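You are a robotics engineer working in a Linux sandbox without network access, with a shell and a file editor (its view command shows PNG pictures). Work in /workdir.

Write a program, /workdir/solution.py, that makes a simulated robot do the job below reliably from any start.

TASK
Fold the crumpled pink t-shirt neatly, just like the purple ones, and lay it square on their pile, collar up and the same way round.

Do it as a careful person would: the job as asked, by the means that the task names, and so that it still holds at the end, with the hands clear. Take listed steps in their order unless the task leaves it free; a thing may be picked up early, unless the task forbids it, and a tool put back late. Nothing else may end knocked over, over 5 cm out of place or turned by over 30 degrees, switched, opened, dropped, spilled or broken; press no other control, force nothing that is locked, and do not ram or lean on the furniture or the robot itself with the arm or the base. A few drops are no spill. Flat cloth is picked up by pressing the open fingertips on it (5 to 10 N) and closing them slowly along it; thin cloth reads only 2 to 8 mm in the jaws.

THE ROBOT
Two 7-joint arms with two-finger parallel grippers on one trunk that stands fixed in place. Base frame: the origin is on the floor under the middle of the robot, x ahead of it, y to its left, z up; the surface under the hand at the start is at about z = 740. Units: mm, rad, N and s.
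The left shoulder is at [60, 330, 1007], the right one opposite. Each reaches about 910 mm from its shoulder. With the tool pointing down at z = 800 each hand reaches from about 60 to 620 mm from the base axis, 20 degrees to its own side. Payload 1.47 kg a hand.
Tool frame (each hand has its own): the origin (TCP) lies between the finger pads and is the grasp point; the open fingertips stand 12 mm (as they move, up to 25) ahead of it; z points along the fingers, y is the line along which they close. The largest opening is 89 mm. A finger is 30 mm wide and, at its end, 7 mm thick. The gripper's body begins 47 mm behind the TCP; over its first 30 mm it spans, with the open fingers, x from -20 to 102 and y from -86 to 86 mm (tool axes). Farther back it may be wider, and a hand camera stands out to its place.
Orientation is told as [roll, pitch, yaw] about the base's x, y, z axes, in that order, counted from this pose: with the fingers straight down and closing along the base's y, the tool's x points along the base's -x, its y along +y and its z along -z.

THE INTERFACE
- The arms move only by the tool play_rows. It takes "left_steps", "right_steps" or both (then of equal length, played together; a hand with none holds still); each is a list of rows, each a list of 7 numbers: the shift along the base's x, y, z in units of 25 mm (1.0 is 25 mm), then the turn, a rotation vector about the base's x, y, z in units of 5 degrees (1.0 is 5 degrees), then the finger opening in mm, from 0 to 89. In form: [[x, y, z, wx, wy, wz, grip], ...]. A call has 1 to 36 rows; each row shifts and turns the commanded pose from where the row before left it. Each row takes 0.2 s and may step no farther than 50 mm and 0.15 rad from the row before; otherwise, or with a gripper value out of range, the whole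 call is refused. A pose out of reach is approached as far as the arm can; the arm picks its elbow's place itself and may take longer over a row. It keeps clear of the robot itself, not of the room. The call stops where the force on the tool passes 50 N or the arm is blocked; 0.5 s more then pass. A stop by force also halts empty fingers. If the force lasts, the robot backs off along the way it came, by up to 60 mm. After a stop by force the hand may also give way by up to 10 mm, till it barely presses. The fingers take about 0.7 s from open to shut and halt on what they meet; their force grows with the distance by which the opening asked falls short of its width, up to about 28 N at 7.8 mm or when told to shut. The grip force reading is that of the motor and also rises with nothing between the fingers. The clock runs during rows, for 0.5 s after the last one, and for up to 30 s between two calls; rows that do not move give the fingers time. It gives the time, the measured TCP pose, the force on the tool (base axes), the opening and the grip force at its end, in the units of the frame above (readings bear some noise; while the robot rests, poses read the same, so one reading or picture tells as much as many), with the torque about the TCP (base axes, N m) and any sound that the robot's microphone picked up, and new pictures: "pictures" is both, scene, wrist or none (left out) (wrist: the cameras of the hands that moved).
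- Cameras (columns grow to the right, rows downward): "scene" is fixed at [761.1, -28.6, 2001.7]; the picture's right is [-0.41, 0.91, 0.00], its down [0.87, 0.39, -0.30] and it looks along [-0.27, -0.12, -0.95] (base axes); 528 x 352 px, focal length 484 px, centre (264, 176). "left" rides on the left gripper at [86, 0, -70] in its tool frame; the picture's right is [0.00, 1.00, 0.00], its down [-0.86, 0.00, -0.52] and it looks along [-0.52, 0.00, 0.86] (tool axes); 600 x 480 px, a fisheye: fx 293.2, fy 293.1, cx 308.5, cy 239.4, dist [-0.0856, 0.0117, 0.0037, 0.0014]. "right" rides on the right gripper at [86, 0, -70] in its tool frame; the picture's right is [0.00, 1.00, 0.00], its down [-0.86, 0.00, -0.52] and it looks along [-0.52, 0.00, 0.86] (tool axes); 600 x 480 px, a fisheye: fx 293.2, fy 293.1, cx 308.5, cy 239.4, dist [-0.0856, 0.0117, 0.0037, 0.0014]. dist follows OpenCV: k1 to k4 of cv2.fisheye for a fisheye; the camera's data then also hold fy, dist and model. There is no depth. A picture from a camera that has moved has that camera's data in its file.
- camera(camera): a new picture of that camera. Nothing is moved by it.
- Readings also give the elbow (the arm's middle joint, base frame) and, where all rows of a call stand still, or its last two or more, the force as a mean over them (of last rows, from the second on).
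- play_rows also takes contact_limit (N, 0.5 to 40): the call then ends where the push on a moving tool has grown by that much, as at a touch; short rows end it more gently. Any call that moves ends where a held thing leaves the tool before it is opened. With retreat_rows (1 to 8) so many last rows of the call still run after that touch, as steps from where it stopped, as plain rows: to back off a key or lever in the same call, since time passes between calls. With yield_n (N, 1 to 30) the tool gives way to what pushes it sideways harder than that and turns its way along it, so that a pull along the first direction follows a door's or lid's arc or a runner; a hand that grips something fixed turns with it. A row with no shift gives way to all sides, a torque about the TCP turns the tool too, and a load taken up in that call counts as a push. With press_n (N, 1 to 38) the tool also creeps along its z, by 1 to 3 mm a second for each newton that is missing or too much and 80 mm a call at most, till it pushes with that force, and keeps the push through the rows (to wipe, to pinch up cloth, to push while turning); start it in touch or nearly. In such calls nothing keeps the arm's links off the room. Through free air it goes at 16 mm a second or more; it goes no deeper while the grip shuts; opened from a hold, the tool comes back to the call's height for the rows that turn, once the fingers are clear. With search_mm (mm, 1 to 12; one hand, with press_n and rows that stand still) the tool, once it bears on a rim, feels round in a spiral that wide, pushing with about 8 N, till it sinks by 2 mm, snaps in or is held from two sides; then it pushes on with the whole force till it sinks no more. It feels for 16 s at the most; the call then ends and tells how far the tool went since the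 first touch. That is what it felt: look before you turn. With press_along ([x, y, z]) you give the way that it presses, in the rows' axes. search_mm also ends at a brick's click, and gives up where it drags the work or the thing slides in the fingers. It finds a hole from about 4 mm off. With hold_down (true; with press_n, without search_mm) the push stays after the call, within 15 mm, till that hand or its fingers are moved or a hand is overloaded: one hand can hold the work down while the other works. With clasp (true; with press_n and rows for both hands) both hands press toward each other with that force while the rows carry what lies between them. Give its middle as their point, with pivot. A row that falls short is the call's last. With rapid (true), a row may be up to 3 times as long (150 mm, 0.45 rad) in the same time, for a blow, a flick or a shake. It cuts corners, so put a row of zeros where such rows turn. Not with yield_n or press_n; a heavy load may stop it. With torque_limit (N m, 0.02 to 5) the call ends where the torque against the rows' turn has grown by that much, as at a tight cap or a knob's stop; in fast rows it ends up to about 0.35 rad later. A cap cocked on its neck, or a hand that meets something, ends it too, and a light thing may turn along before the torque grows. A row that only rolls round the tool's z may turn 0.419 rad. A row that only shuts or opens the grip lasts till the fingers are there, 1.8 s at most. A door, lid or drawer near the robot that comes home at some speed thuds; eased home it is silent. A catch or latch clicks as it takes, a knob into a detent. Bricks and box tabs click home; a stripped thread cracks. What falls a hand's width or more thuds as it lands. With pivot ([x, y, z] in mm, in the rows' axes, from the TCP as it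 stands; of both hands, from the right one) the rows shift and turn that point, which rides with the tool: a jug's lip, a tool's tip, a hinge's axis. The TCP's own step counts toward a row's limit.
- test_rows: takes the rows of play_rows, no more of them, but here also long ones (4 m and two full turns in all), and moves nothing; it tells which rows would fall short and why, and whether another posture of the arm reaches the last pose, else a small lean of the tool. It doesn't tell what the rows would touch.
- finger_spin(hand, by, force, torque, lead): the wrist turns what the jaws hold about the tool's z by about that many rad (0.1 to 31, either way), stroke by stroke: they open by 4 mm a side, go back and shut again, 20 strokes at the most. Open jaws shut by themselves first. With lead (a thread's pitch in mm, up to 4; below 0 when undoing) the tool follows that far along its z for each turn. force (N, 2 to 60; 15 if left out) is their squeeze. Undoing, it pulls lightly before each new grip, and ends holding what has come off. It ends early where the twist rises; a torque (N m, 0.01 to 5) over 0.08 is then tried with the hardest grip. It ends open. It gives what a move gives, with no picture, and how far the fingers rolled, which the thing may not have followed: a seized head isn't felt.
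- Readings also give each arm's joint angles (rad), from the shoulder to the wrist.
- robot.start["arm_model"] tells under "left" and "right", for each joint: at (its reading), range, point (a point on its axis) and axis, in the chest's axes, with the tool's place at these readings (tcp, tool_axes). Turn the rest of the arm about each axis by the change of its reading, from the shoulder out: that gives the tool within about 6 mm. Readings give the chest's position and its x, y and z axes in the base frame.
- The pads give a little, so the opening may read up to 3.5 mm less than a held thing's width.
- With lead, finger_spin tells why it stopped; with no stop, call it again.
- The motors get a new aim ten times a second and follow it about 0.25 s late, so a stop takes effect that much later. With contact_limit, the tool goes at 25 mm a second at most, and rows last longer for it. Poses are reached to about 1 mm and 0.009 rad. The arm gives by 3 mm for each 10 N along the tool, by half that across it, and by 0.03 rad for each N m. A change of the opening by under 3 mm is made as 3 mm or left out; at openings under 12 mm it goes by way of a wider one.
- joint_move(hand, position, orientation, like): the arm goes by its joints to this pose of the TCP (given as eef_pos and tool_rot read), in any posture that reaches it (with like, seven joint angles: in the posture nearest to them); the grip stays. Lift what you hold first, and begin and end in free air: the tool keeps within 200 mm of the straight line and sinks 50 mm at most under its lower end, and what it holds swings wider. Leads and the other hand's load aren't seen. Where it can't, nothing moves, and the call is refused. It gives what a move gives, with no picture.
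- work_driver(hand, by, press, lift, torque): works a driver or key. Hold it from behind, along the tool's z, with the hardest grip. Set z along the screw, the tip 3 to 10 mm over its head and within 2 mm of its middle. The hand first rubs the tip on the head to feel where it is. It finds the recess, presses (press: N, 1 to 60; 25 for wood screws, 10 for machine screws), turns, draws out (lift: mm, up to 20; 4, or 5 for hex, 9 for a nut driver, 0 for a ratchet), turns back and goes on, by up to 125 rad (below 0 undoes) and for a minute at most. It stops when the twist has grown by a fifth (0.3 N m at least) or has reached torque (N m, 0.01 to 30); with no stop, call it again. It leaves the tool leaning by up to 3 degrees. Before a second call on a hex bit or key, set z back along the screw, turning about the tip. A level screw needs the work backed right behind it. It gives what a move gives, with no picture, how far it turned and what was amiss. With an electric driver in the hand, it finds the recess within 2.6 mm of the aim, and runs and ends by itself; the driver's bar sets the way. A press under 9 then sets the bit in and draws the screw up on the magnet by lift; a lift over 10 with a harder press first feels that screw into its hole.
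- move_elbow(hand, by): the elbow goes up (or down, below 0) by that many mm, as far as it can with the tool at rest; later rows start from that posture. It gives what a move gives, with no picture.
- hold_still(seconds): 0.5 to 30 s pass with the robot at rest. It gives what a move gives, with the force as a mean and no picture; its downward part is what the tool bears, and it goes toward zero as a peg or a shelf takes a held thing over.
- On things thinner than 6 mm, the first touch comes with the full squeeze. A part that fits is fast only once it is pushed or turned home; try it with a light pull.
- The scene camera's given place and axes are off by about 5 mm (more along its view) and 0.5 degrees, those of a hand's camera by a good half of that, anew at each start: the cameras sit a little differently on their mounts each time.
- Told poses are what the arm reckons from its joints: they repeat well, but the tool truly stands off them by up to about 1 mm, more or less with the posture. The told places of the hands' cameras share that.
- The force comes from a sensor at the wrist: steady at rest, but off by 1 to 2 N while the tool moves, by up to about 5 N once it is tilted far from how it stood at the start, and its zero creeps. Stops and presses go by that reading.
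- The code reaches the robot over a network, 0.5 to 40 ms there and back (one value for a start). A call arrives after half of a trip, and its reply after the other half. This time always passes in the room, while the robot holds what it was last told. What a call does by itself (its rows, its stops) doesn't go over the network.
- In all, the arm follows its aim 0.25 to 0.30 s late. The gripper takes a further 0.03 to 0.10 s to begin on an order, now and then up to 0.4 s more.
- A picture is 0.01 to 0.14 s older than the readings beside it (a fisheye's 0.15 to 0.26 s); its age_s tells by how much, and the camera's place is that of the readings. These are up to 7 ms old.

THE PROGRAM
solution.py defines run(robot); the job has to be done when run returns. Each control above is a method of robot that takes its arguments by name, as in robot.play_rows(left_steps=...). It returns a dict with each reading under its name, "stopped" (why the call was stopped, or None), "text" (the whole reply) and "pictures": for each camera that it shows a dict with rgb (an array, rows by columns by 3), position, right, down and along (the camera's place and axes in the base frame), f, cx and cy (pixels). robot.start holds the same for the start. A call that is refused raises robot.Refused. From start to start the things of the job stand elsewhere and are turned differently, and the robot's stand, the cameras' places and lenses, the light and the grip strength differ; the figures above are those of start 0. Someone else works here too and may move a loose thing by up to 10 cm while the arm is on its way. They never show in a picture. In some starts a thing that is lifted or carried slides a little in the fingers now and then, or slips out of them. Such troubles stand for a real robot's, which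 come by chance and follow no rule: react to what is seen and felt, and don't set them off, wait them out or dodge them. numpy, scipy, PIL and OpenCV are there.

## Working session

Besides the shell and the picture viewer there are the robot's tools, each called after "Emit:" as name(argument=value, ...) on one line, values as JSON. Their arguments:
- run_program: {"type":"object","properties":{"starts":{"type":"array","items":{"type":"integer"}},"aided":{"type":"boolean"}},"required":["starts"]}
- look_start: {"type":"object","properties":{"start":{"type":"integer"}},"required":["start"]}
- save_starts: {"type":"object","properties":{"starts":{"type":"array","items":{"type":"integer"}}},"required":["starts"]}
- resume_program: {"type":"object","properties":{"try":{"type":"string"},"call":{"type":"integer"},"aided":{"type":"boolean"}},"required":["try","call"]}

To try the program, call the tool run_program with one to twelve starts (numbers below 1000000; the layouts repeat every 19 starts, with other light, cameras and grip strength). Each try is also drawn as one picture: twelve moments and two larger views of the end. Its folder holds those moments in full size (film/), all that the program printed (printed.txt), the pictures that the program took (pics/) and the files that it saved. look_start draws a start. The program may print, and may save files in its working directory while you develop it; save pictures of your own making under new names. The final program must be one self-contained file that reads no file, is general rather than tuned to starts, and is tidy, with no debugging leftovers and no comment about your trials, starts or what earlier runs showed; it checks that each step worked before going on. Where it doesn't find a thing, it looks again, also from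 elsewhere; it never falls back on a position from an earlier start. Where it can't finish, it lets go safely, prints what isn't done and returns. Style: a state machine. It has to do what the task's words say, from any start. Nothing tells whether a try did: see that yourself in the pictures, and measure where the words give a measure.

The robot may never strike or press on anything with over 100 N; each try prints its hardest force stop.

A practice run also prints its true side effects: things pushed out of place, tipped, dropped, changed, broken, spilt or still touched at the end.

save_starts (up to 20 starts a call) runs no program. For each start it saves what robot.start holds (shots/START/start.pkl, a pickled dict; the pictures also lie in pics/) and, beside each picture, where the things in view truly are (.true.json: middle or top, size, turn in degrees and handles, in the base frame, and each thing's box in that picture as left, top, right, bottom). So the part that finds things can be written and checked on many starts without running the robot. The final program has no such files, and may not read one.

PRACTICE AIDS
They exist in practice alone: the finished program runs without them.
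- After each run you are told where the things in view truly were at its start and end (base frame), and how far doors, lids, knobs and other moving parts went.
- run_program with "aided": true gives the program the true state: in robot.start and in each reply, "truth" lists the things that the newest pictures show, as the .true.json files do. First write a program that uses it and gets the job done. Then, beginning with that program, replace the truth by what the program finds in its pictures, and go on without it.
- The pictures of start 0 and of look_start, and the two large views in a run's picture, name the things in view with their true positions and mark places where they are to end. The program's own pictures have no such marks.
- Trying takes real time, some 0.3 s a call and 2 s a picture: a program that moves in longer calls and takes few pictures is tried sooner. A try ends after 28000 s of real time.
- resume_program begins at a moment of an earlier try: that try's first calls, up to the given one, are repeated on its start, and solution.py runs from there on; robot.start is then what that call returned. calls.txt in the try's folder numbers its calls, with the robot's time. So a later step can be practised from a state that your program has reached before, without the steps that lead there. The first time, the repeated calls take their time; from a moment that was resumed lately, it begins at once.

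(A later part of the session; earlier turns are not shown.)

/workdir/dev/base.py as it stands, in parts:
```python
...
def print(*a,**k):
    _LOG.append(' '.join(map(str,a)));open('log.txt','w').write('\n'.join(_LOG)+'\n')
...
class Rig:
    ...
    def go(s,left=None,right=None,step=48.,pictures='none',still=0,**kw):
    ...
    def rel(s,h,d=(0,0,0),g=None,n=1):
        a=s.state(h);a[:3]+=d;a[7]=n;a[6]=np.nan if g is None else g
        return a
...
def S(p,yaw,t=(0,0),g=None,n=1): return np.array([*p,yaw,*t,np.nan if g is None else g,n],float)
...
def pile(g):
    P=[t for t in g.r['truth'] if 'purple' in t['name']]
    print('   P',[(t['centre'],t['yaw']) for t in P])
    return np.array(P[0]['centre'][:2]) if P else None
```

```bash
cd /workdir; for f in e2 e10 e11 e12 e15 e16; do echo "=== $f"; cat dev/$f.py; done
```

```text
=== e2
def pinch(g,h,xy,close,op,mode):
    yaw=yaw_for(h,xy,close)
    g.go(**{h:[P(h,(*xy,850),yaw,g=op),P(h,(*xy,775),yaw)]})
    if mode==0:
        g.go(**{h:[G(op,3)]},press_n=7,pictures='wrist')
        g.go(**{h:[G(0)]},press_n=7,pictures='wrist')
    else:
        g.go(**{h:[G(op,3)]},press_n=7,pictures='wrist')
        g.go(**{h:[g.rel(h,(0.5,0,0),0,5),G(0)]},press_n=7,pictures='wrist')
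def run(robot):
    g=Rig(robot)
    var={450:0,382:1,389:2}[int(robot.start['left_eef_pos'][0])]
    c=np.array(truth(robot.start)['centre'])
    g.go(left=[XYZ((450,200,1100)),P('left',(560,260,1120),180,20,tdir=0)],right=[XYZ((480,-230,1080)),P('right',(c[0],c[1],950),g=50)],pictures='both',still=2)
    g.go(right=[XYZ((c[0],c[1],810)),G(0)])
    g.go(right=[XYZ((c[0],c[1],1050)),P('right',(480,0,1120),tilt=10),XYZ((480,-60,980)),XYZ((480,-150,880)),XYZ((480,-330,800))],left=[None,P('left',(500,360,1120),180,20,tdir=0),None,None,P('left',(560,150,1120),180,20,tdir=0)],pictures='both',still=2)
    p=pts(blob(g.r['pictures']['left']));d=np.linalg.norm(p-g.pos('right')[:2],axis=1)
    tip=p[np.argmax(d)];u=unit(tip-p[np.linalg.norm(p-tip,axis=1)<60].mean(0));print('tip',tip,u)
    if var==0: pinch(g,'left',tip-22*u,ang(u)+90,60,0)
    if var==1: pinch(g,'left',tip-12*u,ang(u),50,1)
    if var==2: pinch(g,'left',tip-22*u,ang(u)+90,40,1)
    g.go(right=[G(60),g.rel('right',(0,0,200)),P('right',(450,-330,1050),180,30,tdir=60,g=89)],left=[None,g.rel('left',(0,0,200)),P('left',(480,0,1340),tilt=50)],pictures='both',still=2)
    g.go(left=[XYZ((480,-100,1250)),P('left',(480,60,1000),tilt=20),P('left',(480,200,880),tilt=10),P('left',(480,380,800))],right=[None,None,None,P('right',(560,-120,1120),180,20,tdir=0)],pictures='both',still=2)
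    p=pts(blob(g.r['pictures']['right']));d=np.linalg.norm(p-g.pos('left')[:2],axis=1)
    tip=p[np.argmax(d)];u=unit(tip-p[np.linalg.norm(p-tip,axis=1)<60].mean(0));print('tip',tip,u)
    if var==0: pinch(g,'right',tip-22*u,ang(u)+90,60,0)
    if var==1: pinch(g,'right',tip-12*u,ang(u),50,1)
    if var==2: pinch(g,'right',tip-22*u,ang(u)+90,40,1)
    L=np.linalg.norm(g.pos('left')-g.pos('right'))
    g.go(left=[XYZ((480,L/2,1050))],right=[XYZ((480,-L/2,1050))],pictures='both',still=2)
=== e10
def relay(g,end,ndir,L,T=0.8,relax=4,twist=0,shake=False):
    pl,pr=g.pos('left')[:2],g.pos('right')[:2];D=np.linalg.norm(pl-pr);a0=ang(pl-pr);m0=(pl+pr)/2
    n=dirv(ndir);a1=ang(np.array([-n[1],n[0]])*np.sign(n[0]));y0=dict(g.yaw);end=np.array(end,float)
    def at(m,z,a,D,tw=0):
        return {h:PT(h,(*(m+s*D/2*dirv(a)),z),y0[h]+a-a0-s*tw) for h,s in (('left',1),('right',-1))}
    top=end+n*(L+15);zt=TABLE+L+60;mid=np.array([min(top[0],560),top[1]])
    W=[at(m0+(20,0),810,a0,D)]+[at(m0+(mid-m0)*u,810+(zt-810)*u,a0+(a1-a0)*u,D,twist*u) for u in (0.5,1)]
    g.go(**{h:[w[h] for w in W] for h in HANDS},still=2)
    stretch(g,T,step=12);D=np.linalg.norm(g.pos('left')-g.pos('right'))
    if shake:
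        g.go(**{h:[g.rel(h,(0,0,90)),g.rel(h),g.rel(h,(0,0,90)),g.rel(h)] for h in HANDS},step=140,rapid=True,still=2)
    W=[at(top,zt,a1,D,twist)]
    g.go(**{h:[w[h] for w in W] for h in HANDS},step=40,still=2,pictures='both')
    W=[at(top+(end-top)*u,zt+(772-zt)*v,a1,D-relax*v**4,twist*w) for u,v,w in ((0.02,0.1,1),(0.3,0.37,1),(0.6,0.67,1),(0.9,0.95,0),(1,1,0))]
    g.go(**{h:[w[h] for w in W] for h in HANDS},step=40,pictures='both')
def run(robot):
    g=Rig(robot)
    for vv,tw in ((165,0),(165,35)):
        hem,u,v,H,S,N=geom(g);m=mask(g)
        dl=unit(u*0.87+v*0.5);dr=unit(u*0.87-v*0.5)
        a=rim(m,hem+u*290+v*vv,u)-8*dl;b=rim(m,hem+u*290-v*vv,u)-8*dr
        print('grips',a,b,(a-hem)@u,(b-hem)@u)
        pinch2(g,pair(a,b,ang(dl),ang(dr),250,130),op=26)
        relay(g,(405,10),0,335,twist=tw,shake=tw==0)
        release(g,op=22)
    geom(g)
=== e11
def run(robot):
    g=Rig(robot)
    hem,u,v,H,_,N=geom(g)
    for s,far,near in ((1,'left','right'),(-1,'right','left')):
        m=mask(g);p=pts(m);U=(p-hem)@u;V=(p-hem)@v*s
        k=U>200;vt=V[k].max();ut=U[k&(V>vt-14)].mean()
        a=rim(m,hem+u*20+v*s*60,v*s);va=(a-hem)@v*s
        print('side',s,'tip',ut,vt,'hem',va)
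        a=a-v*s*5;b=hem+u*ut+v*s*(vt-10)
        yaw=ang(u)%360
        g.go(**{far:[S((680,s*220,1050),yaw,(12,0),24)],near:[S((430,-s*60,1000),yaw,(25,0),24)]})
        pinch3(g,{far:(a,yaw,-u*max(0,need_tilt(far,(*a,770)))),near:(b,yaw,-u*30)},pictures='both')
        ea=va-17;eb=vt-22;vf=92;da=2*(ea-vf)-14;db=2*(eb-vf)-14
        n=np.r_[-v*s,0];Z=np.array([0,0,1.])
        carry(g,{far:[n*da*0.3+Z*da*0.4,n*da*0.85+Z*da*0.8,n*da+Z*da*0.6,n*da+Z*12],
                 near:[n*db*0.22+Z*db*0.3,n*db*0.58+Z*db*0.55,n*db*0.85+Z*db*0.33,n*db+Z*(14 if s>0 else 20)]},pictures='both')
        release(g,op=20)
        look(g)
=== e12
Z=np.array([0,0,1.])
def run(robot):
    g=Rig(robot)
    hem=np.array([777.,10]);u=np.array([-1.,0]);v=np.array([0,1.]);s=-1;h='right';vf=92
    g.r=robot.start;m=mask(g);p=pts(m);U=(p-hem)@u;V=(p-hem)@v*s
    k=U>200;vt=V[k].max();ut=U[k&(V>vt-14)].mean()
    b=hem+u*ut+v*s*(vt-10);db=2*(vt-22-vf)-14;n=np.r_[-v*s,0]
    g.go(left=[S((490,260,1200),180,(12,0))])
    pinch3(g,{h:(b,180,(0,0))})
    carry(g,{h:[n*db*0.22+Z*db*0.3,n*db*0.58+Z*db*0.55,n*db*0.85+Z*db*0.33,n*db+Z*20]})
    release(g,[h],op=20);look(g);m=mask(g)
    a=rim(m,hem+u*25+v*s*60,v*s);va=(a-hem)@v*s;print('hem',va)
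    a=a-v*s*5;da=2*(va-17-vf)-10
    pinch3(g,{h:(a,180,(need_tilt(h,(*a,770))+6,0))})
    carry(g,{h:[n*da*0.3+Z*da*0.4,n*da*0.85+Z*da*0.8,n*da+Z*da*0.6,n*da+Z*12]})
    release(g,[h],op=20);look(g);m=mask(g)
    p=pts(m);top=np.percentile(p[:,0],0.2);k=p[:,0]>700;yl,yr=np.percentile(p[k,1],[99,1]);print('strip',top,yl,yr)
    A={h:rim(m,(700,y),-u)+u*6 for h,y in (('left',yl-26),('right',yr+26))}
    pinch3(g,{'left':(A['left'],270,(7,-18)),'right':(A['right'],90,(7,18))},op=28)
    e=(A['left'][0]+A['right'][0])/2-14;d=2*(e-(top+229))-20;n=np.r_[u,0];print('half',e,d)
    carry(g,{h:[n*d*0.2+Z*d*0.27,n*d*0.56+Z*d*0.52,n*d*0.85+Z*d*0.28,n*d+Z*30] for h in HANDS},pictures='both')
    release(g,op=24);look(g)
=== e15
def run(robot):
    g=Rig(robot);u=np.array([-1.,0]);m=mask(g)
    p=pts(m);top=p[:,0].min();k=p[:,0]>700;yl,yr=np.percentile(p[k,1],[99,1]);print('strip',top,yl,yr)
    A={h:rim(m,(700,y),-u)+u*8 for h,y in (('left',yl-26),('right',yr+26))}
    pinch3(g,{'left':(A['left'],270,(7,-18)),'right':(A['right'],90,(7,18))},op=28)
    e=(A['left'][0]+A['right'][0])/2-14;d=2*(e+5-(top+229));n=np.r_[u,0];print('half',e,d)
    carry(g,{h:[n*d*0.2+Z*d*0.27,n*d*0.56+Z*d*0.52,n*d*0.85+Z*d*0.28,n*d+Z*24] for h in HANDS})
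    release(g,op=24);look(g);m=mask(g)
    h='right';Y=-194
    g.go(right=[S((760,Y,960),180,(45,0),60),S((870,Y,845),180,(45,0),60),S((870,Y,834),180,(45,0),60)])
    g.go(right=[G(60,3),g.rel(h,(-100,-10,0),n=6),S((430,Y-45,834),180,(45,0),n=14)],press_n=4,press_along=[0,0,-1])
    g.go(right=[g.rel(h,(0,0,60))]);look(g);c=pile(g)
    p=pts(m);yl,yr=np.percentile(p[:,1],[98,2]);top=p[:,0].min()
    A={h:rim(m,(450,y),u) for h,y in (('left',yl-27),('right',yr+27))};print(A,top)
    x=top+32
    pinch3(g,{'left':((x,A['left'][1]),270,(0,-15)),'right':((x,A['right'][1]),90,(0,15))},op=50,z=782,pictures='both')
    D=A['left'][1]-A['right'][1];y=(yl+yr)/2
    def at(x,y,z,t=(15,15)): return {'left':S((x,y+D/2,z),270,(0,-t[0])),'right':S((x,y-D/2,z),90,(0,t[1]))}
    xn=c[0]-114;xf=c[0]+114;T=(25,12)
    W=[at(x+25,y,815),at(x+130,y,920),at(x+165,y,1000),at(x+120,y-30,1045),at(xn+5,c[1],1045,T)]
    g.go(**{h:[w[h] for w in W] for h in HANDS},step=30,still=3,pictures='both')
    W=[at(xn+5,c[1],1005,T),at(xn+40,c[1],965,T),at(xn+120,c[1],890,T),at(xf-52,c[1],848,T)]
    g.go(**{h:[w[h] for w in W] for h in HANDS},step=25,pictures='both')
    release(g,op=36);look(g,x=450,z=1150,y=-120);c=pile(g)
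    for t in g.r['truth']: print(t)
=== e16
def run(robot):
    g=Rig(robot);u=np.array([-1.,0]);m=mask(g)
    h='right';Y=-194;kw=dict(press_n=9,press_along=[0,0,-1],pictures='wrist')
    g.go(right=[S((760,Y,960),180,(55,0),70),S((895,Y,845),180,(55,0),70),S((895,Y,828),180,(55,0),70)])
    g.go(right=[G(70,5)],**kw);pile(g)
    g.go(right=[g.rel(h,(-8,0,0),n=2),g.rel(h,(-70,-7,0),n=6)],**kw);pile(g)
    a=g.rel(h,(-120,-12,0),n=8);a[4]=30
    g.go(right=[a],**kw);pile(g)
    a=g.rel(h,(-220,-26,0),n=10);a[4]=15
    g.go(right=[a],**kw);pile(g)
    g.go(right=[g.rel(h,(0,0,60))]);look(g);c=pile(g)
    if c is None: return
    p=pts(m);yl,yr=np.percentile(p[:,1],[98,2]);top=p[:,0].min()
    A={h:rim(m,(450,y),u) for h,y in (('left',yl-27),('right',yr+27))};print(A,top)
    x=top+36
    pinch3(g,{'left':((x,A['left'][1]),270,(0,-15)),'right':((x,A['right'][1]),90,(0,15))},op=56,z=778,F=9,pictures='both')
    D=A['left'][1]-A['right'][1];y=(yl+yr)/2
    def at(x,y,z,t=(15,15)): return {'left':S((x,y+D/2,z),270,(0,-t[0])),'right':S((x,y-D/2,z),90,(0,t[1]))}
    xn=c[0]-114;xf=c[0]+114;T=(25,12)
    W=[at(x+25,y,815),at(x+130,y,920),at(x+165,y,1000),at(x+120,y-30,1045),at(xn+5,c[1],1045,T)]
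    g.go(**{h:[w[h] for w in W] for h in HANDS},step=30,still=3,pictures='both')
    W=[at(xn+5,c[1],1005,T),at(xn+40,c[1],965,T),at(xn+120,c[1],890,T),at(xf-55,c[1],848,T)]
    g.go(**{h:[w[h] for w in W] for h in HANDS},step=25,pictures='both')
    release(g,op=36);look(g,x=450,z=1150,y=-120);c=pile(g)
    for t in g.r['truth']: print(t)
```

```bash
cd /workdir; ls runs runs/018* ; cat runs/018*/log.txt | cut -c1-260; ls runs/018*/*; cat tools/geo.py tools/last.py tools/montage.py tools/tv.py tools/kin.py
```

```text
runs:
002_start1
003_start3
004_start0
004_start1
004_start2
005_start2
006_start16
007_start2
008_start2
009_start2
010_start2
011_start2
012_start2
013_start2
014_start2
015_start2
016_start2
017_start2
018_start2

runs/018_start2:
calls.txt
film
film.png
log.txt
pics
printed.txt
solution.py
#1 t=211.9 rows=13 dt=3.3 real=5  R [895, -195, 829, 180, 55, 0] z828.9 F[-0.3, 0.3, -1.0] w69.9 e[344, -267, 1072]
#2 t=213.4 rows=5 dt=1.5 real=6  R [896, -194, 821, 180, 56, 0] z821.4 F[-3.4, -0.4, 4.6] w70.8 e[345, -264, 1065]
    T [[396, 45, 753], [403, -60, 755], [454, 13, 763], [474, 17, 747]] neck [365.0, 13.0, 742.0] open 0.33 top 779.0
   P [([941.0, -194.0, 789.0], -90.0), ([948.0, -200.0, 771.0], -89.0), ([950.0, -195.0, 750.0], -91.0)]
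#3 t=215.6 rows=8 dt=2.2 real=11  R [828, -200, 820, 180, 56, 0] z820.3 F[2.8, 0.9, 8.0] w69.9 e[311, -209, 1113]
    T [[396, 45, 753], [403, -60, 755], [454, 13, 763], [474, 17, 747]] neck [365.0, 13.0, 742.0] open 0.33 top 779.0
   P [([876.0, -201.0, 789.0], -91.0), ([881.0, -207.0, 771.0], -90.0), ([885.0, -203.0, 750.0], -92.0)]
#4 t=217.7 rows=8 dt=2.1 real=9  R [712, -212, 820, 180, 30, 0] z820.3 F[5.9, 1.0, 11.8] w71.1 e[265, -309, 1221]
    T [[396, 45, 753], [403, -60, 755], [454, 13, 763], [474, 17, 747]] neck [365.0, 13.0, 742.0] open 0.33 top 779.0
   P [([749.0, -213.0, 789.0], -91.0), ([753.0, -220.0, 771.0], -90.0), ([758.0, -216.0, 750.0], -93.0)]
#5 t=220.3 rows=10 dt=2.6 real=11  R [491, -238, 818, 180, 15, 0] z818.2 F[4.7, 1.0, 9.7] w71.7 e[127, -321, 1297]
    T [[396, 45, 753], [403, -60, 755], [454, 13, 763], [474, 17, 747]] neck [365.0, 13.0, 742.0] open 0.33 top 779.0
   P [([522.0, -239.0, 789.0], -91.0), ([526.0, -246.0, 771.0], -90.0), ([532.0, -242.0, 750.0], -93.0)]
#6 t=221.2 rows=2 dt=0.9 real=3 stopped in row 2 (right hand): the held thing left the tool; the commanded pose is now the measured one R [485, -240, 869, 180, 14, 0] z868.9 F[0.1, 0.0, -0.8] w69.9 e[80, -315, 1304]
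#7 t=223.7 rows=10 dt=2.5 real=6  L [490, 130, 1220, 180, 12, 0] z1220.3 F[0.3, 0.2, 0.2] w88.8 e[88, 314, 1303] R [489, -150, 1220, 180, 12, 0] z1220.2 F[-0.2, 0.2, -0.5] w88.8 e[75, -309, 1304]
    T [[396, 45, 753], [403, -60, 755], [454, 13, 763], [474, 17, 747]] neck [365.0, 13.0, 742.0] open 0.33 top 779.0
   P [([522.0, -239.0, 792.0], -91.0)]
{'left': array([365.,  83.]), 'right': array([370., -71.])} 354.0
#8 t=227.6 rows=14 dt=3.9 real=12  L [390, 84, 780, 270, 0, -15] z780.4 F[0.2, 0.0, 0.2] w55.2 e[138, 286, 1291] R [390, -71, 781, 90, 0, 15] z780.7 F[-0.5, -0.1, 0.2] w55.5 e[153, -299, 1288]
#9 t=230.2 rows=4 dt=2.6 real=35  L [393, 82, 774, 270, 0, -16] z773.6 F[1.7, -0.3, 9.0] w7.2 e[146, 283, 1288] R [393, -69, 775, 90, 0, 15] z775.2 F[1.6, 1.0, 8.8] w6.0 e[160, -298, 1286]
    T [[381, 51, 751], [389, -56, 751], [436, 14, 764], [456, 17, 747]] neck [365.0, 19.0, 758.0] open 0.29 top 773.0
#10 t=235.6 rows=24 dt=5.4 real=53  L [410, -161, 1040, 270, -1, -25] z1039.9 F[0.0, -0.4, -0.2] w6.3 e[138, 260, 1286] R [410, -317, 1040, 90, -1, 12] z1039.5 F[-0.5, 0.3, -0.1] w5.7 e[-9, -302, 1295]
    T [[398, -196, 1022], [407, -304, 1014], [421, -231, 940], [399, -231, 935]] neck [388.0, -230.0, 1025.0] open 0.09 top 1040.0
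#11 t=239.0 rows=13 dt=3.4 real=43  L [582, -162, 848, 270, 0, -25] z847.9 F[-0.4, -0.8, 0.9] w6.9 e[270, 198, 1172] R [582, -317, 848, 90, 0, 12] z848.1 F[-0.5, 0.4, 0.9] w5.7 e[203, -353, 1267]
    T [[570, -196, 832], [579, -303, 823], [499, -245, 807], [508, -234, 818]] neck [567.0, -231.0, 838.0] open 0.24 top 851.0
#12 t=240.7 rows=6 dt=1.7 real=17  L [581, -161, 957, 270, 0, -25] z956.8 F[0.1, -0.1, 0.1] w36.3 e[251, 207, 1199] R [581, -317, 958, 90, 0, 12] z957.5 F[-0.5, 0.0, -0.1] w35.7 e[166, -345, 1285]
#13 t=244.3 rows=15 dt=3.6 real=11  L [450, 19, 1152, 180, 12, 0] z1151.6 F[0.2, 0.2, 0.0] w88.8 e[89, 300, 1302] R [450, -260, 1151, 180, 12, 0] z1150.8 F[0.0, -0.1, -0.3] w88.8 e[-15, -316, 1295]
    T [[613, -202, 824], [589, -303, 816], [499, -245, 807], [506, -235, 818]] neck [609.0, -234.0, 812.0] open 0.28 top 845.0
   P [([522.0, -239.0, 792.0], -91.0), ([526.0, -246.0, 771.0], -90.0), ([531.0, -242.0, 750.0], -93.0)]
{'name': 'pink t-shirt', 'centre': [513.0, -247.0, 818.0], 'corners': [[438.0, -149.0, 812.0], [437.0, -350.0, 810.0], [615.0, -332.0, 811.0], [615.0, -143.0, 810.0]], 'top_z': 845.0, 'own_corners': [[613.0, -202.0, 824.0], [589.0, -303.0, 816.0], [499.0, -245
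{'name': 'folded purple t-shirt', 'centre': [522.0, -239.0, 792.0], 'size': [189.0, 229.0, 21.0], 'yaw': -91.0, 'tilt': 0, 'foot_top_z': [782.0, 802.0]}
{'name': 'folded purple t-shirt', 'centre': [526.0, -246.0, 771.0], 'size': [189.0, 229.0, 21.0], 'yaw': -90.0, 'tilt': 0, 'foot_top_z': [758.0, 783.0]}
{'name': 'folded purple t-shirt', 'centre': [531.0, -242.0, 750.0], 'size': [189.0, 229.0, 21.0], 'yaw': -93.0, 'tilt': 0, 'foot_top_z': [738.0, 762.0]}
runs/018_start2/calls.txt
runs/018_start2/film.png
runs/018_start2/log.txt
runs/018_start2/printed.txt
runs/018_start2/solution.py

runs/018_start2/film:
00_189s.png
01_199s.png
02_209s.png
03_209s.png
04_220s.png
05_224s.png
06_230s.png
07_236s.png
08_239s.png
09_239s.png
10_244s.png
11_244s.png

runs/018_start2/pics:
107_left.json
107_left.png
107_right.json
107_right.png
107_scene.json
107_scene.png
109_right.json
109_right.png
110_right.json
110_right.png
111_right.json
111_right.png
112_right.json
112_right.png
115_left.json
115_left.png
115_right.json
115_right.png
115_scene.json
115_scene.png
117_left.json
117_left.png
117_right.json
117_right.png
117_scene.json
117_scene.png
118_left.json
118_left.png
118_right.json
118_right.png
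118_scene.json
118_scene.png
119_left.json
119_left.png
119_right.json
119_right.png
119_scene.json
119_scene.png
121_left.json
121_left.png
121_right.json
121_right.png
121_scene.json
121_scene.png
import numpy as np, cv2, json, pickle
def load_pic(path):
    c=json.load(open(path[:-4]+'.json'))
    c['rgb']=cv2.imread(path)[:,:,::-1].copy()
    return c
def project(c,P):
    P=np.asarray(P,float)-np.asarray(c['position'],float)
    x=P@np.asarray(c['right']);y=P@np.asarray(c['down']);z=P@np.asarray(c['along'])
    if c.get('model')=='fisheye':
        r=np.hypot(x,y)+1e-9;t=np.arctan2(r,z);k=c['dist']
        td=t*(1+k[0]*t**2+k[1]*t**4+k[2]*t**6+k[3]*t**8)
        return np.stack([c['cx']+c['f']*td*x/r,c['cy']+c['fy']*td*y/r],-1)
    z=np.maximum(z,1e-3)
    return np.stack([c['cx']+c['f']*x/z,c['cy']+c.get('fy',c['f'])*y/z],-1)
def ray(c,uv):
    uv=np.asarray(uv,float)
    x=(uv[...,0]-c['cx'])/c['f'];y=(uv[...,1]-c['cy'])/c.get('fy',c['f'])
    if c.get('model')=='fisheye':
        td=np.hypot(x,y)+1e-9;t=td.copy();k=c['dist']
        for _ in range(12):
            t=t-(t*(1+k[0]*t**2+k[1]*t**4+k[2]*t**6+k[3]*t**8)-td)/(1+3*k[0]*t**2+5*k[1]*t**4+7*k[2]*t**6+9*k[3]*t**8)
        x,y,z=np.sin(t)*x/td,np.sin(t)*y/td,np.cos(t)
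    else: z=np.ones_like(x)
    d=x[...,None]*np.asarray(c['right'])+y[...,None]*np.asarray(c['down'])+z[...,None]*np.asarray(c['along'])
    return d/np.linalg.norm(d,axis=-1,keepdims=True)
def on_plane(c,uv,z):
    d=ray(c,uv);p=np.asarray(c['position'],float)
    return p+d*((z-p[2])/d[...,2])[...,None]
def topview(c,z=740,xr=(100,1150),yr=(-700,800),res=1.5,grid=True):
    # x up, y left
    xs=np.arange(xr[1],xr[0],-res);ys=np.arange(yr[1],yr[0],-res)
    Y,X=np.meshgrid(ys,xs)
    uv=project(c,np.stack([X,Y,np.full_like(X,z)],-1)).astype(np.float32)
    im=cv2.remap(np.ascontiguousarray(c['rgb'][:,:,::-1]),uv[...,0],uv[...,1],cv2.INTER_CUBIC)
    if grid:
        for x in range(int(np.ceil(xr[0]/100)*100),int(xr[1]),100):
            r=int((xr[1]-x)/res)
            cv2.putText(im,str(x),(0,r),0,0.4,(0,255,255),1)
            for y in range(int(np.ceil(yr[0]/100)*100),int(yr[1]),100):
                cc=int((yr[1]-y)/res); cv2.drawMarker(im,(cc,r),(0,255,255),cv2.MARKER_CROSS,5,1)
        for y in range(int(np.ceil(yr[0]/100)*100),int(yr[1]),100):
            cv2.putText(im,str(y),(int((yr[1]-y)/res)-12,im.shape[0]-3),0,0.4,(0,255,255),1)
    return im
import sys,glob,os; sys.path.insert(0,'/workdir/tools')
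from geo import *; from montage import montage
d=sys.argv[1];k=int(sys.argv[2]) if len(sys.argv)>2 else 1
fs=sorted(glob.glob(d+'/pics/*_scene.png'))[-k:]
ims=[];lab=[]
for f in fs:
    for h in('left','right'):
        p=f.replace('scene',h)
        if os.path.exists(p):
            ims.append(topview(load_pic(p),z=744,xr=(230,930),yr=(-380,370),res=1.25 if k<2 else 1.6));lab.append(os.path.basename(p))
montage(ims,'/workdir/view/m.png',4 if k>1 else 2,1,lab)
import sys,cv2,numpy as np
def montage(files,out,cols=4,scale=1.0,labels=None):
    ims=[cv2.imread(f) if isinstance(f,str) else f for f in files]
    ims=[cv2.resize(i,None,fx=scale,fy=scale,interpolation=cv2.INTER_AREA if scale<1 else cv2.INTER_CUBIC) for i in ims]
    h=max(i.shape[0] for i in ims);w=max(i.shape[1] for i in ims)
    rows=(len(ims)+cols-1)//cols
    M=np.zeros((rows*h,cols*w,3),np.uint8)
    for k,i in enumerate(ims):
        r,c=divmod(k,cols);M[r*h:r*h+i.shape[0],c*w:c*w+i.shape[1]]=i
        t=labels[k] if labels else (files[k][-28:] if isinstance(files[k],str) else str(k))
        cv2.putText(M,t,(c*w+3,r*h+14),0,0.45,(0,0,0),3);cv2.putText(M,t,(c*w+3,r*h+14),0,0.45,(0,255,255),1)
    cv2.imwrite(out,M)
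if __name__=='__main__':
    montage(sys.argv[4:],sys.argv[1],int(sys.argv[2]),float(sys.argv[3]))
import sys; sys.path.insert(0,'/workdir/tools')
from geo import *; from montage import montage
d=sys.argv[1];ims=[];lab=[]
for n in sys.argv[2:]:
    c=load_pic(f'{d}/pics/{n}.png')
    ims.append(topview(c,z=744,xr=(250,920),yr=(-370,360),res=1.5));lab.append(n)
montage(ims,'/workdir/view/m.png',4,1,lab)
import numpy as np, pickle
from scipy.spatial.transform import Rotation as Rot
R0=np.diag([-1.,1,-1])
def rpy(r=0,p=0,y=0):
    return Rot.from_euler('xyz',[r,p,y],degrees=True).as_matrix()@R0
def aim(z,y):
    z=np.array(z,float);z/=np.linalg.norm(z);y=np.array(y,float);y-=z*(y@z);y/=np.linalg.norm(y)
    return np.stack([np.cross(y,z),y,z],1)
def rod(a,t):
    K=np.array([[0,-a[2],a[1]],[a[2],0,-a[0]],[-a[1],a[0],0]]);return np.eye(3)+np.sin(t)*K+(1-np.cos(t))*K@K
class Kin:
    def __init__(s,start,h):
        m=start['arm_model'][h];c=np.array(start['chest position'])
        s.at=np.array(m['at']);s.lim=np.array(m['range']);s.P=np.array(m['point'])+c;s.A=np.array(m['axis']);s.A/=np.linalg.norm(s.A,axis=1)[:,None]
        s.tcp=np.array(m['tcp'])+c;s.R=np.array(m['tool_axes']).T
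    def fk(s,q):
        R=np.eye(3);t=np.zeros(3);P=[];A=[]
        for i in range(7):
            P.append(R@s.P[i]+t);A.append(R@s.A[i])
            Q=rod(s.A[i],q[i]-s.at[i]);t=t+R@(s.P[i]-Q@s.P[i]);R=R@Q
        return R@s.tcp+t,R@s.R,np.array(P),np.array(A)
    def ik(s,p,R,q,it=60,free7=False):
        q=np.array(q,float)
        for k in range(it):
            pp,RR,P,A=s.fk(q)
            e=np.r_[(p-pp)/300,Rot.from_matrix(R@RR.T).as_rotvec()]
            if np.linalg.norm(e)<1e-3:break
            J=np.vstack([np.cross(A,pp-P).T/300,A.T])
            dq=J.T@np.linalg.solve(J@J.T+0.002*np.eye(6),e)
            dq*=min(1,0.3/np.abs(dq).max())
            q7=q[6]+dq[6];q=np.clip(q+dq,s.lim[:,0],s.lim[:,1])
            if free7:q[6]=q7
        return q,np.linalg.norm(e[:3])*300,np.linalg.norm(e[3:])
```

View /workdir/start0/pics/000_scene.png

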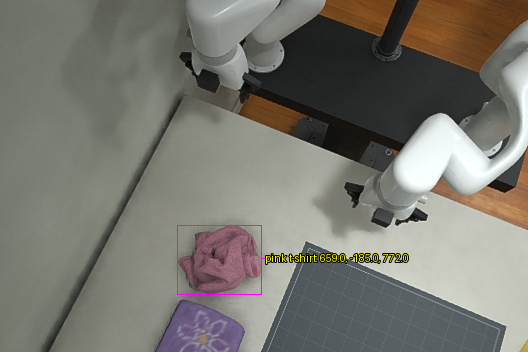

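```bash
cd /workdir; cat runs/018_start2/printed.txt | cut -c1-400 | head -30; python tools/montage.py view/m.png 2 1.3 runs/018_start2/pics/121_left.png runs/018_start2/pics/121_right.png runs/018_start2/pics/115_left.png runs/018_start2/pics/115_right.png
```

```text
(no output)
```

View /workdir/view/m.png

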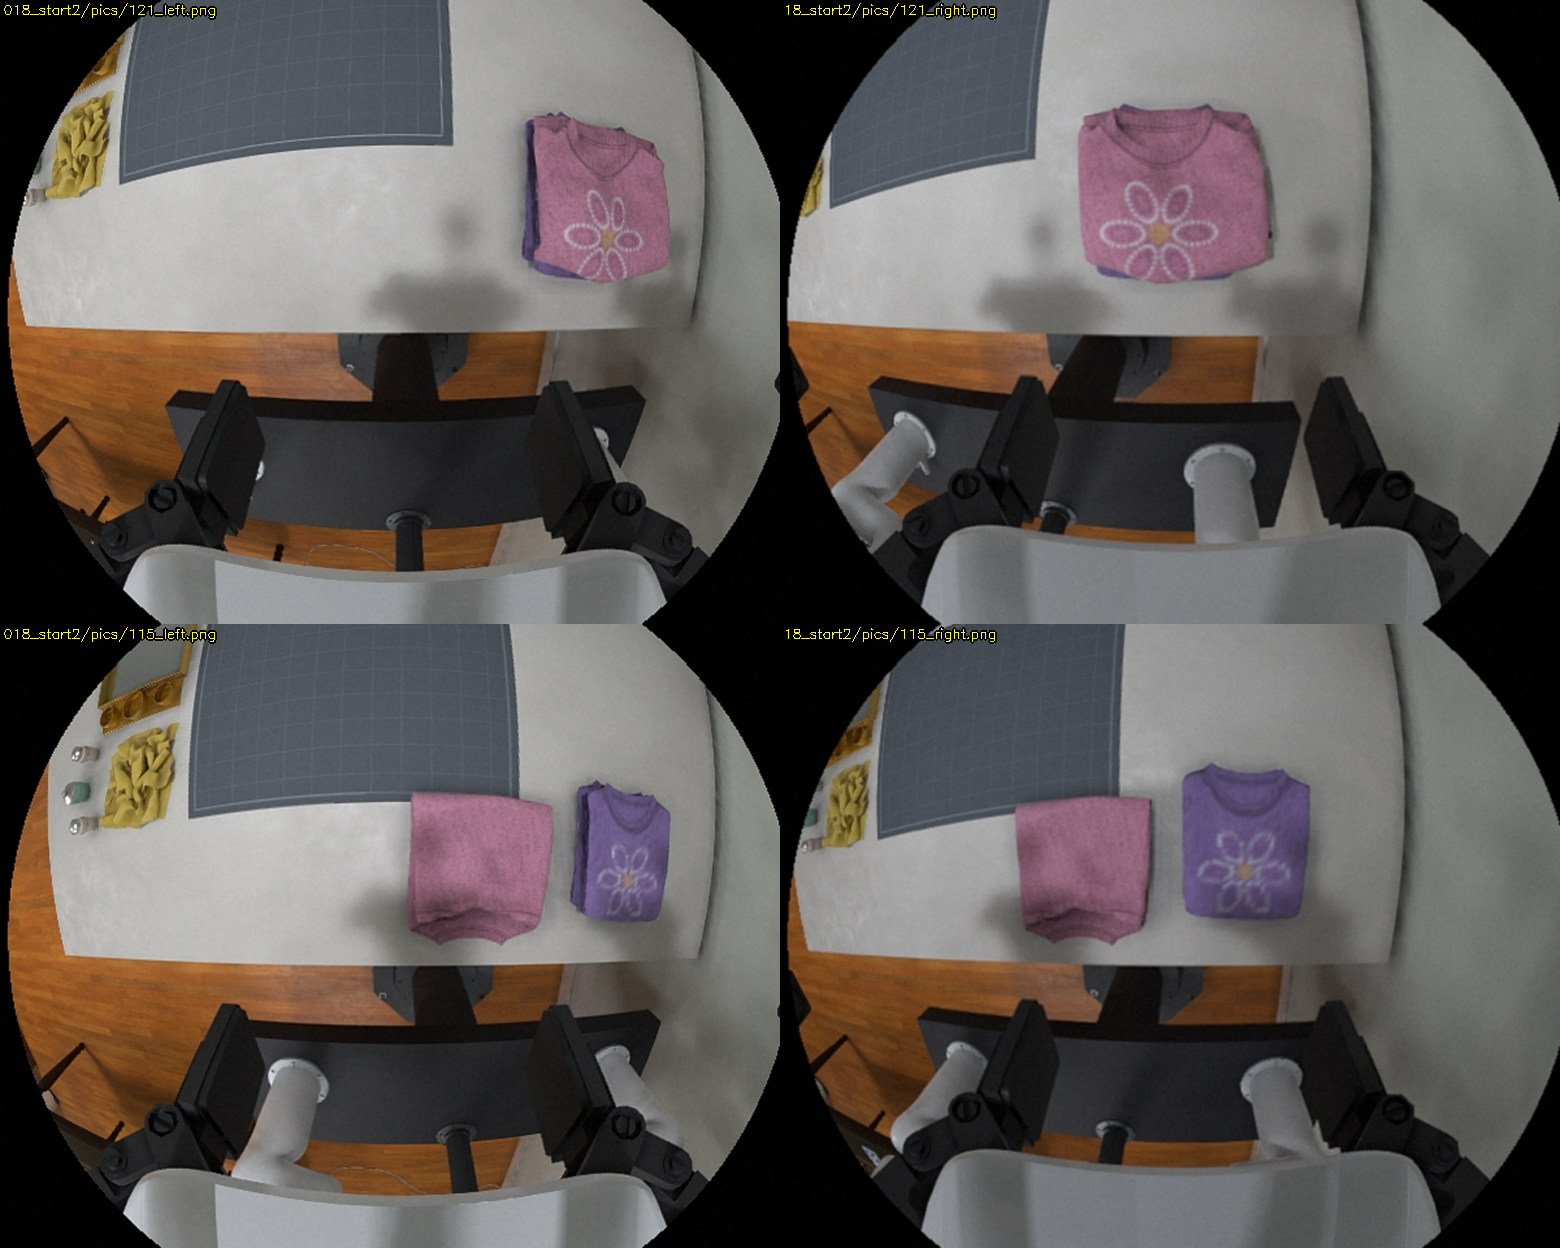

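```bash
cd /workdir; cat > dev/e17.py <<'EOF'
def run(robot):
    g=Rig(robot);h='right';c=np.array([526.,-242]);home=np.array([948.,-197])
    x=c[0]-114-45
    g.go(left=[S((450,200,1150),180,(12,0))],right=[S((x+10,c[1],960),180,(20,0),89)])
    g.go(right=[S((x,c[1],800),180,(35,0),89),S((x,c[1],768),180,(35,0),89)],pictures='both');pile(g)
    print(g.r['right_joint angles'])
    g.go(right=[S((x+40,c[1],768),180,(35,0),89,n=5)],pictures='wrist');pile(g)
    g.go(right=[S((home[0]-114-20,home[1],768),180,(45,0),89,n=18)],pictures='wrist');pile(g)
    g.go(right=[g.rel(h,(-50,0,10)),g.rel(h,(-100,0,200))],pictures='wrist');pile(g)
    g.go(right=[S((700,-197,1100),180,(30,0))],still=2,pictures='both');pile(g)
    for t in g.r['truth']: print(t)
    for rows in ([[0,0,1,0,0,0,89]],[[20,0,1,0,0,0,89]]):
        t=robot.test_rows(right_steps=rows);print(t if isinstance(t,str) else {k:v for k,v in t.items()})
EOF
cat dev/base.py dev/e17.py > solution.py; tail -5 runs/018_start2/calls.txt
```

```text
79 230.2 s play_rows
80 235.6 s play_rows
81 239.0 s play_rows
82 240.7 s play_rows
83 244.3 s play_rows
```

Emit:
resume_program(try="018_start2", call=83, aided=true)

```text
start 2: the program ran to its end; ended at 259 s after 8 calls; force stops 0; side effects: tee pile was pushed out of place; pressed on wallx- with the arm or base; picture: runs/019_start2/film.png
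truly, at the start (base frame, mm): pink t-shirt middle [669.0, -165.0, 773.0], its own corners (two of the hem, then the upper outer ends) [[655.0, -212.0, 741.0], [655.0, -147.0, 741.0], [647.0, -80.0, 741.0], [711.0, -227.0, 741.0]], the middle of its top edge [664.0, -121.0, 779.0], 19% lying open
truly, at the end (base frame, mm): pink t-shirt middle [513.0, -247.0, 818.0], its own corners (two of the hem, then the upper outer ends) [[613.0, -202.0, 824.0], [589.0, -303.0, 816.0], [499.0, -245.0, 807.0], [506.0, -235.0, 818.0]], the middle of its top edge [609.0, -234.0, 812.0], 28% lying open; folded purple t-shirt middle [522.0, -239.0, 792.0], turned -91.0 degrees; folded purple t-shirt middle [526.0, -246.0, 771.0], turned -90.0 degrees; folded purple t-shirt middle [531.0, -242.0, 750.0], turned -93.0 degrees
```

```bash
cd /workdir; cat runs/019_start2/log.txt | cut -c1-500
```

```text
#1 t=245.8 rows=5 dt=1.5 real=2  L [450, 200, 1149, 180, 12, 0] z1149.1 F[0.2, 0.3, 0.0] w88.8 e[6, 343, 1299] R [378, -242, 960, 180, 20, 0] z960.4 F[-0.2, 0.5, -0.6] w88.8 e[-113, -318, 1249]
#2 t=248.3 rows=5 dt=2.5 real=5 stopped in row 1 (right hand): the arm was blocked (forearm on something outside); the commanded pose is now the measured one R [379, -246, 960, 179, 20, 0] z960.0 F[0.0, 0.1, -0.8] w88.8 e[-81, -418, 1254]
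    ! the right forearm leant on something, up to 64 N
    T [[613, -202, 824], [589, -303, 816], [499, -245, 807], [506, -235, 818]] neck [609.0, -234.0, 812.0] open 0.28 top 845.0
   P [([522.0, -239.0, 792.0], -91.0), ([526.0, -246.0, 771.0], -90.0), ([531.0, -242.0, 750.0], -93.0)]
[0.503, -0.766, -0.182, 2.796, -0.358, 0.799, 0.576]
#3 t=250.9 rows=5 dt=2.6 real=4 stopped in row 1 (right hand): the arm was blocked (forearm on something outside); the commanded pose is now the measured one R [382, -254, 959, 178, 20, -1] z958.7 F[0.0, 0.2, -0.8] w88.8 e[-79, -419, 1255]
    ! the right forearm leant on something, up to 167 N
    T [[613, -202, 824], [589, -303, 816], [499, -245, 807], [506, -235, 818]] neck [609.0, -234.0, 812.0] open 0.28 top 845.0
   P [([522.0, -239.0, 792.0], -91.0), ([526.0, -246.0, 771.0], -90.0), ([531.0, -242.0, 750.0], -93.0)]
#4 t=255.2 rows=18 dt=4.3 real=9  R [813, -197, 767, 180, 45, 0] z767.4 F[-0.6, 0.5, -1.4] w88.8 e[324, -251, 1119]
    T [[613, -202, 824], [589, -303, 816], [499, -245, 807], [506, -235, 818]] neck [609.0, -234.0, 812.0] open 0.28 top 845.0
   P [([531.0, -242.0, 750.0], -93.0), ([522.0, -239.0, 792.0], -91.0), ([526.0, -246.0, 771.0], -90.0)]
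#5 t=257.3 rows=7 dt=2.1 real=4  R [713, -198, 968, 180, 45, 0] z968.2 F[-0.3, 0.5, -1.2] w88.8 e[193, -286, 1270]
    T [[613, -202, 824], [589, -303, 816], [499, -245, 807], [506, -235, 818]] neck [609.0, -234.0, 812.0] open 0.28 top 845.0
   P [([522.0, -239.0, 792.0], -91.0), ([526.0, -246.0, 771.0], -90.0), ([531.0, -242.0, 750.0], -93.0)]
#6 t=258.9 rows=5 dt=1.6 real=4  R [700, -197, 1100, 180, 30, 1] z1100.0 F[-0.2, 0.4, -0.8] w88.8 e[173, -304, 1281]
    T [[613, -202, 824], [589, -303, 816], [499, -245, 807], [506, -235, 818]] neck [609.0, -234.0, 812.0] open 0.28 top 845.0
   P [([522.0, -239.0, 792.0], -91.0), ([526.0, -246.0, 771.0], -90.0), ([531.0, -242.0, 750.0], -93.0)]
{'name': 'pink t-shirt', 'centre': [513.0, -247.0, 818.0], 'corners': [[438.0, -149.0, 812.0], [437.0, -350.0, 810.0], [615.0, -332.0, 811.0], [615.0, -143.0, 810.0]], 'top_z': 845.0, 'own_corners': [[613.0, -202.0, 824.0], [589.0, -303.0, 816.0], [499.0, -245.0, 807.0], [506.0, -235.0, 818.0]], 'lies_open': 0.28, 'neck': [609.0, -234.0, 812.0]}
{'name': 'folded purple t-shirt', 'centre': [522.0, -239.0, 792.0], 'size': [189.0, 229.0, 21.0], 'yaw': -91.0, 'tilt': 0, 'foot_top_z': [782.0, 802.0]}
{'name': 'folded purple t-shirt', 'centre': [526.0, -246.0, 771.0], 'size': [189.0, 229.0, 21.0], 'yaw': -90.0, 'tilt': 0, 'foot_top_z': [758.0, 783.0]}
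{'name': 'folded purple t-shirt', 'centre': [531.0, -242.0, 750.0], 'size': [189.0, 229.0, 21.0], 'yaw': -93.0, 'tilt': 0, 'foot_top_z': [738.0, 762.0]}
{'stopped': None, 'text': 'every row is in reach', 'every row is in reach': '', 'truth': [{'name': 'pink t-shirt', 'centre': [513.0, -247.0, 818.0], 'corners': [[438.0, -149.0, 812.0], [437.0, -350.0, 810.0], [615.0, -332.0, 811.0], [615.0, -143.0, 810.0]], 'top_z': 845.0, 'own_corners': [[613.0, -202.0, 824.0], [589.0, -303.0, 816.0], [499.0, -245.0, 807.0], [506.0, -235.0, 818.0]], 'lies_open': 0.28, 'neck': [609.0, -234.0, 812.0]}, {'name': 'folded purple t-shirt', 'centre': [522.0, -239.0, 7
{'stopped': None, 'text': 'right hand would fall short: row 1 (row 1: the arm is stretched; short by 377.0 mm and 0.0 rad; no clear posture reaches the last pose from here)', 'right hand would fall short': 'row 1 (row 1: the arm is stretched; short by 377.0 mm and 0.0 rad; no clear posture reaches the last pose from here)', 'truth': [{'name': 'pink t-shirt', 'centre': [513.0, -247.0, 818.0], 'corners': [[438.0, -149.0, 812.0], [437.0, -350.0, 810.0], [615.0, -332.0, 811.0], [615.0, -143.0, 810.0
```

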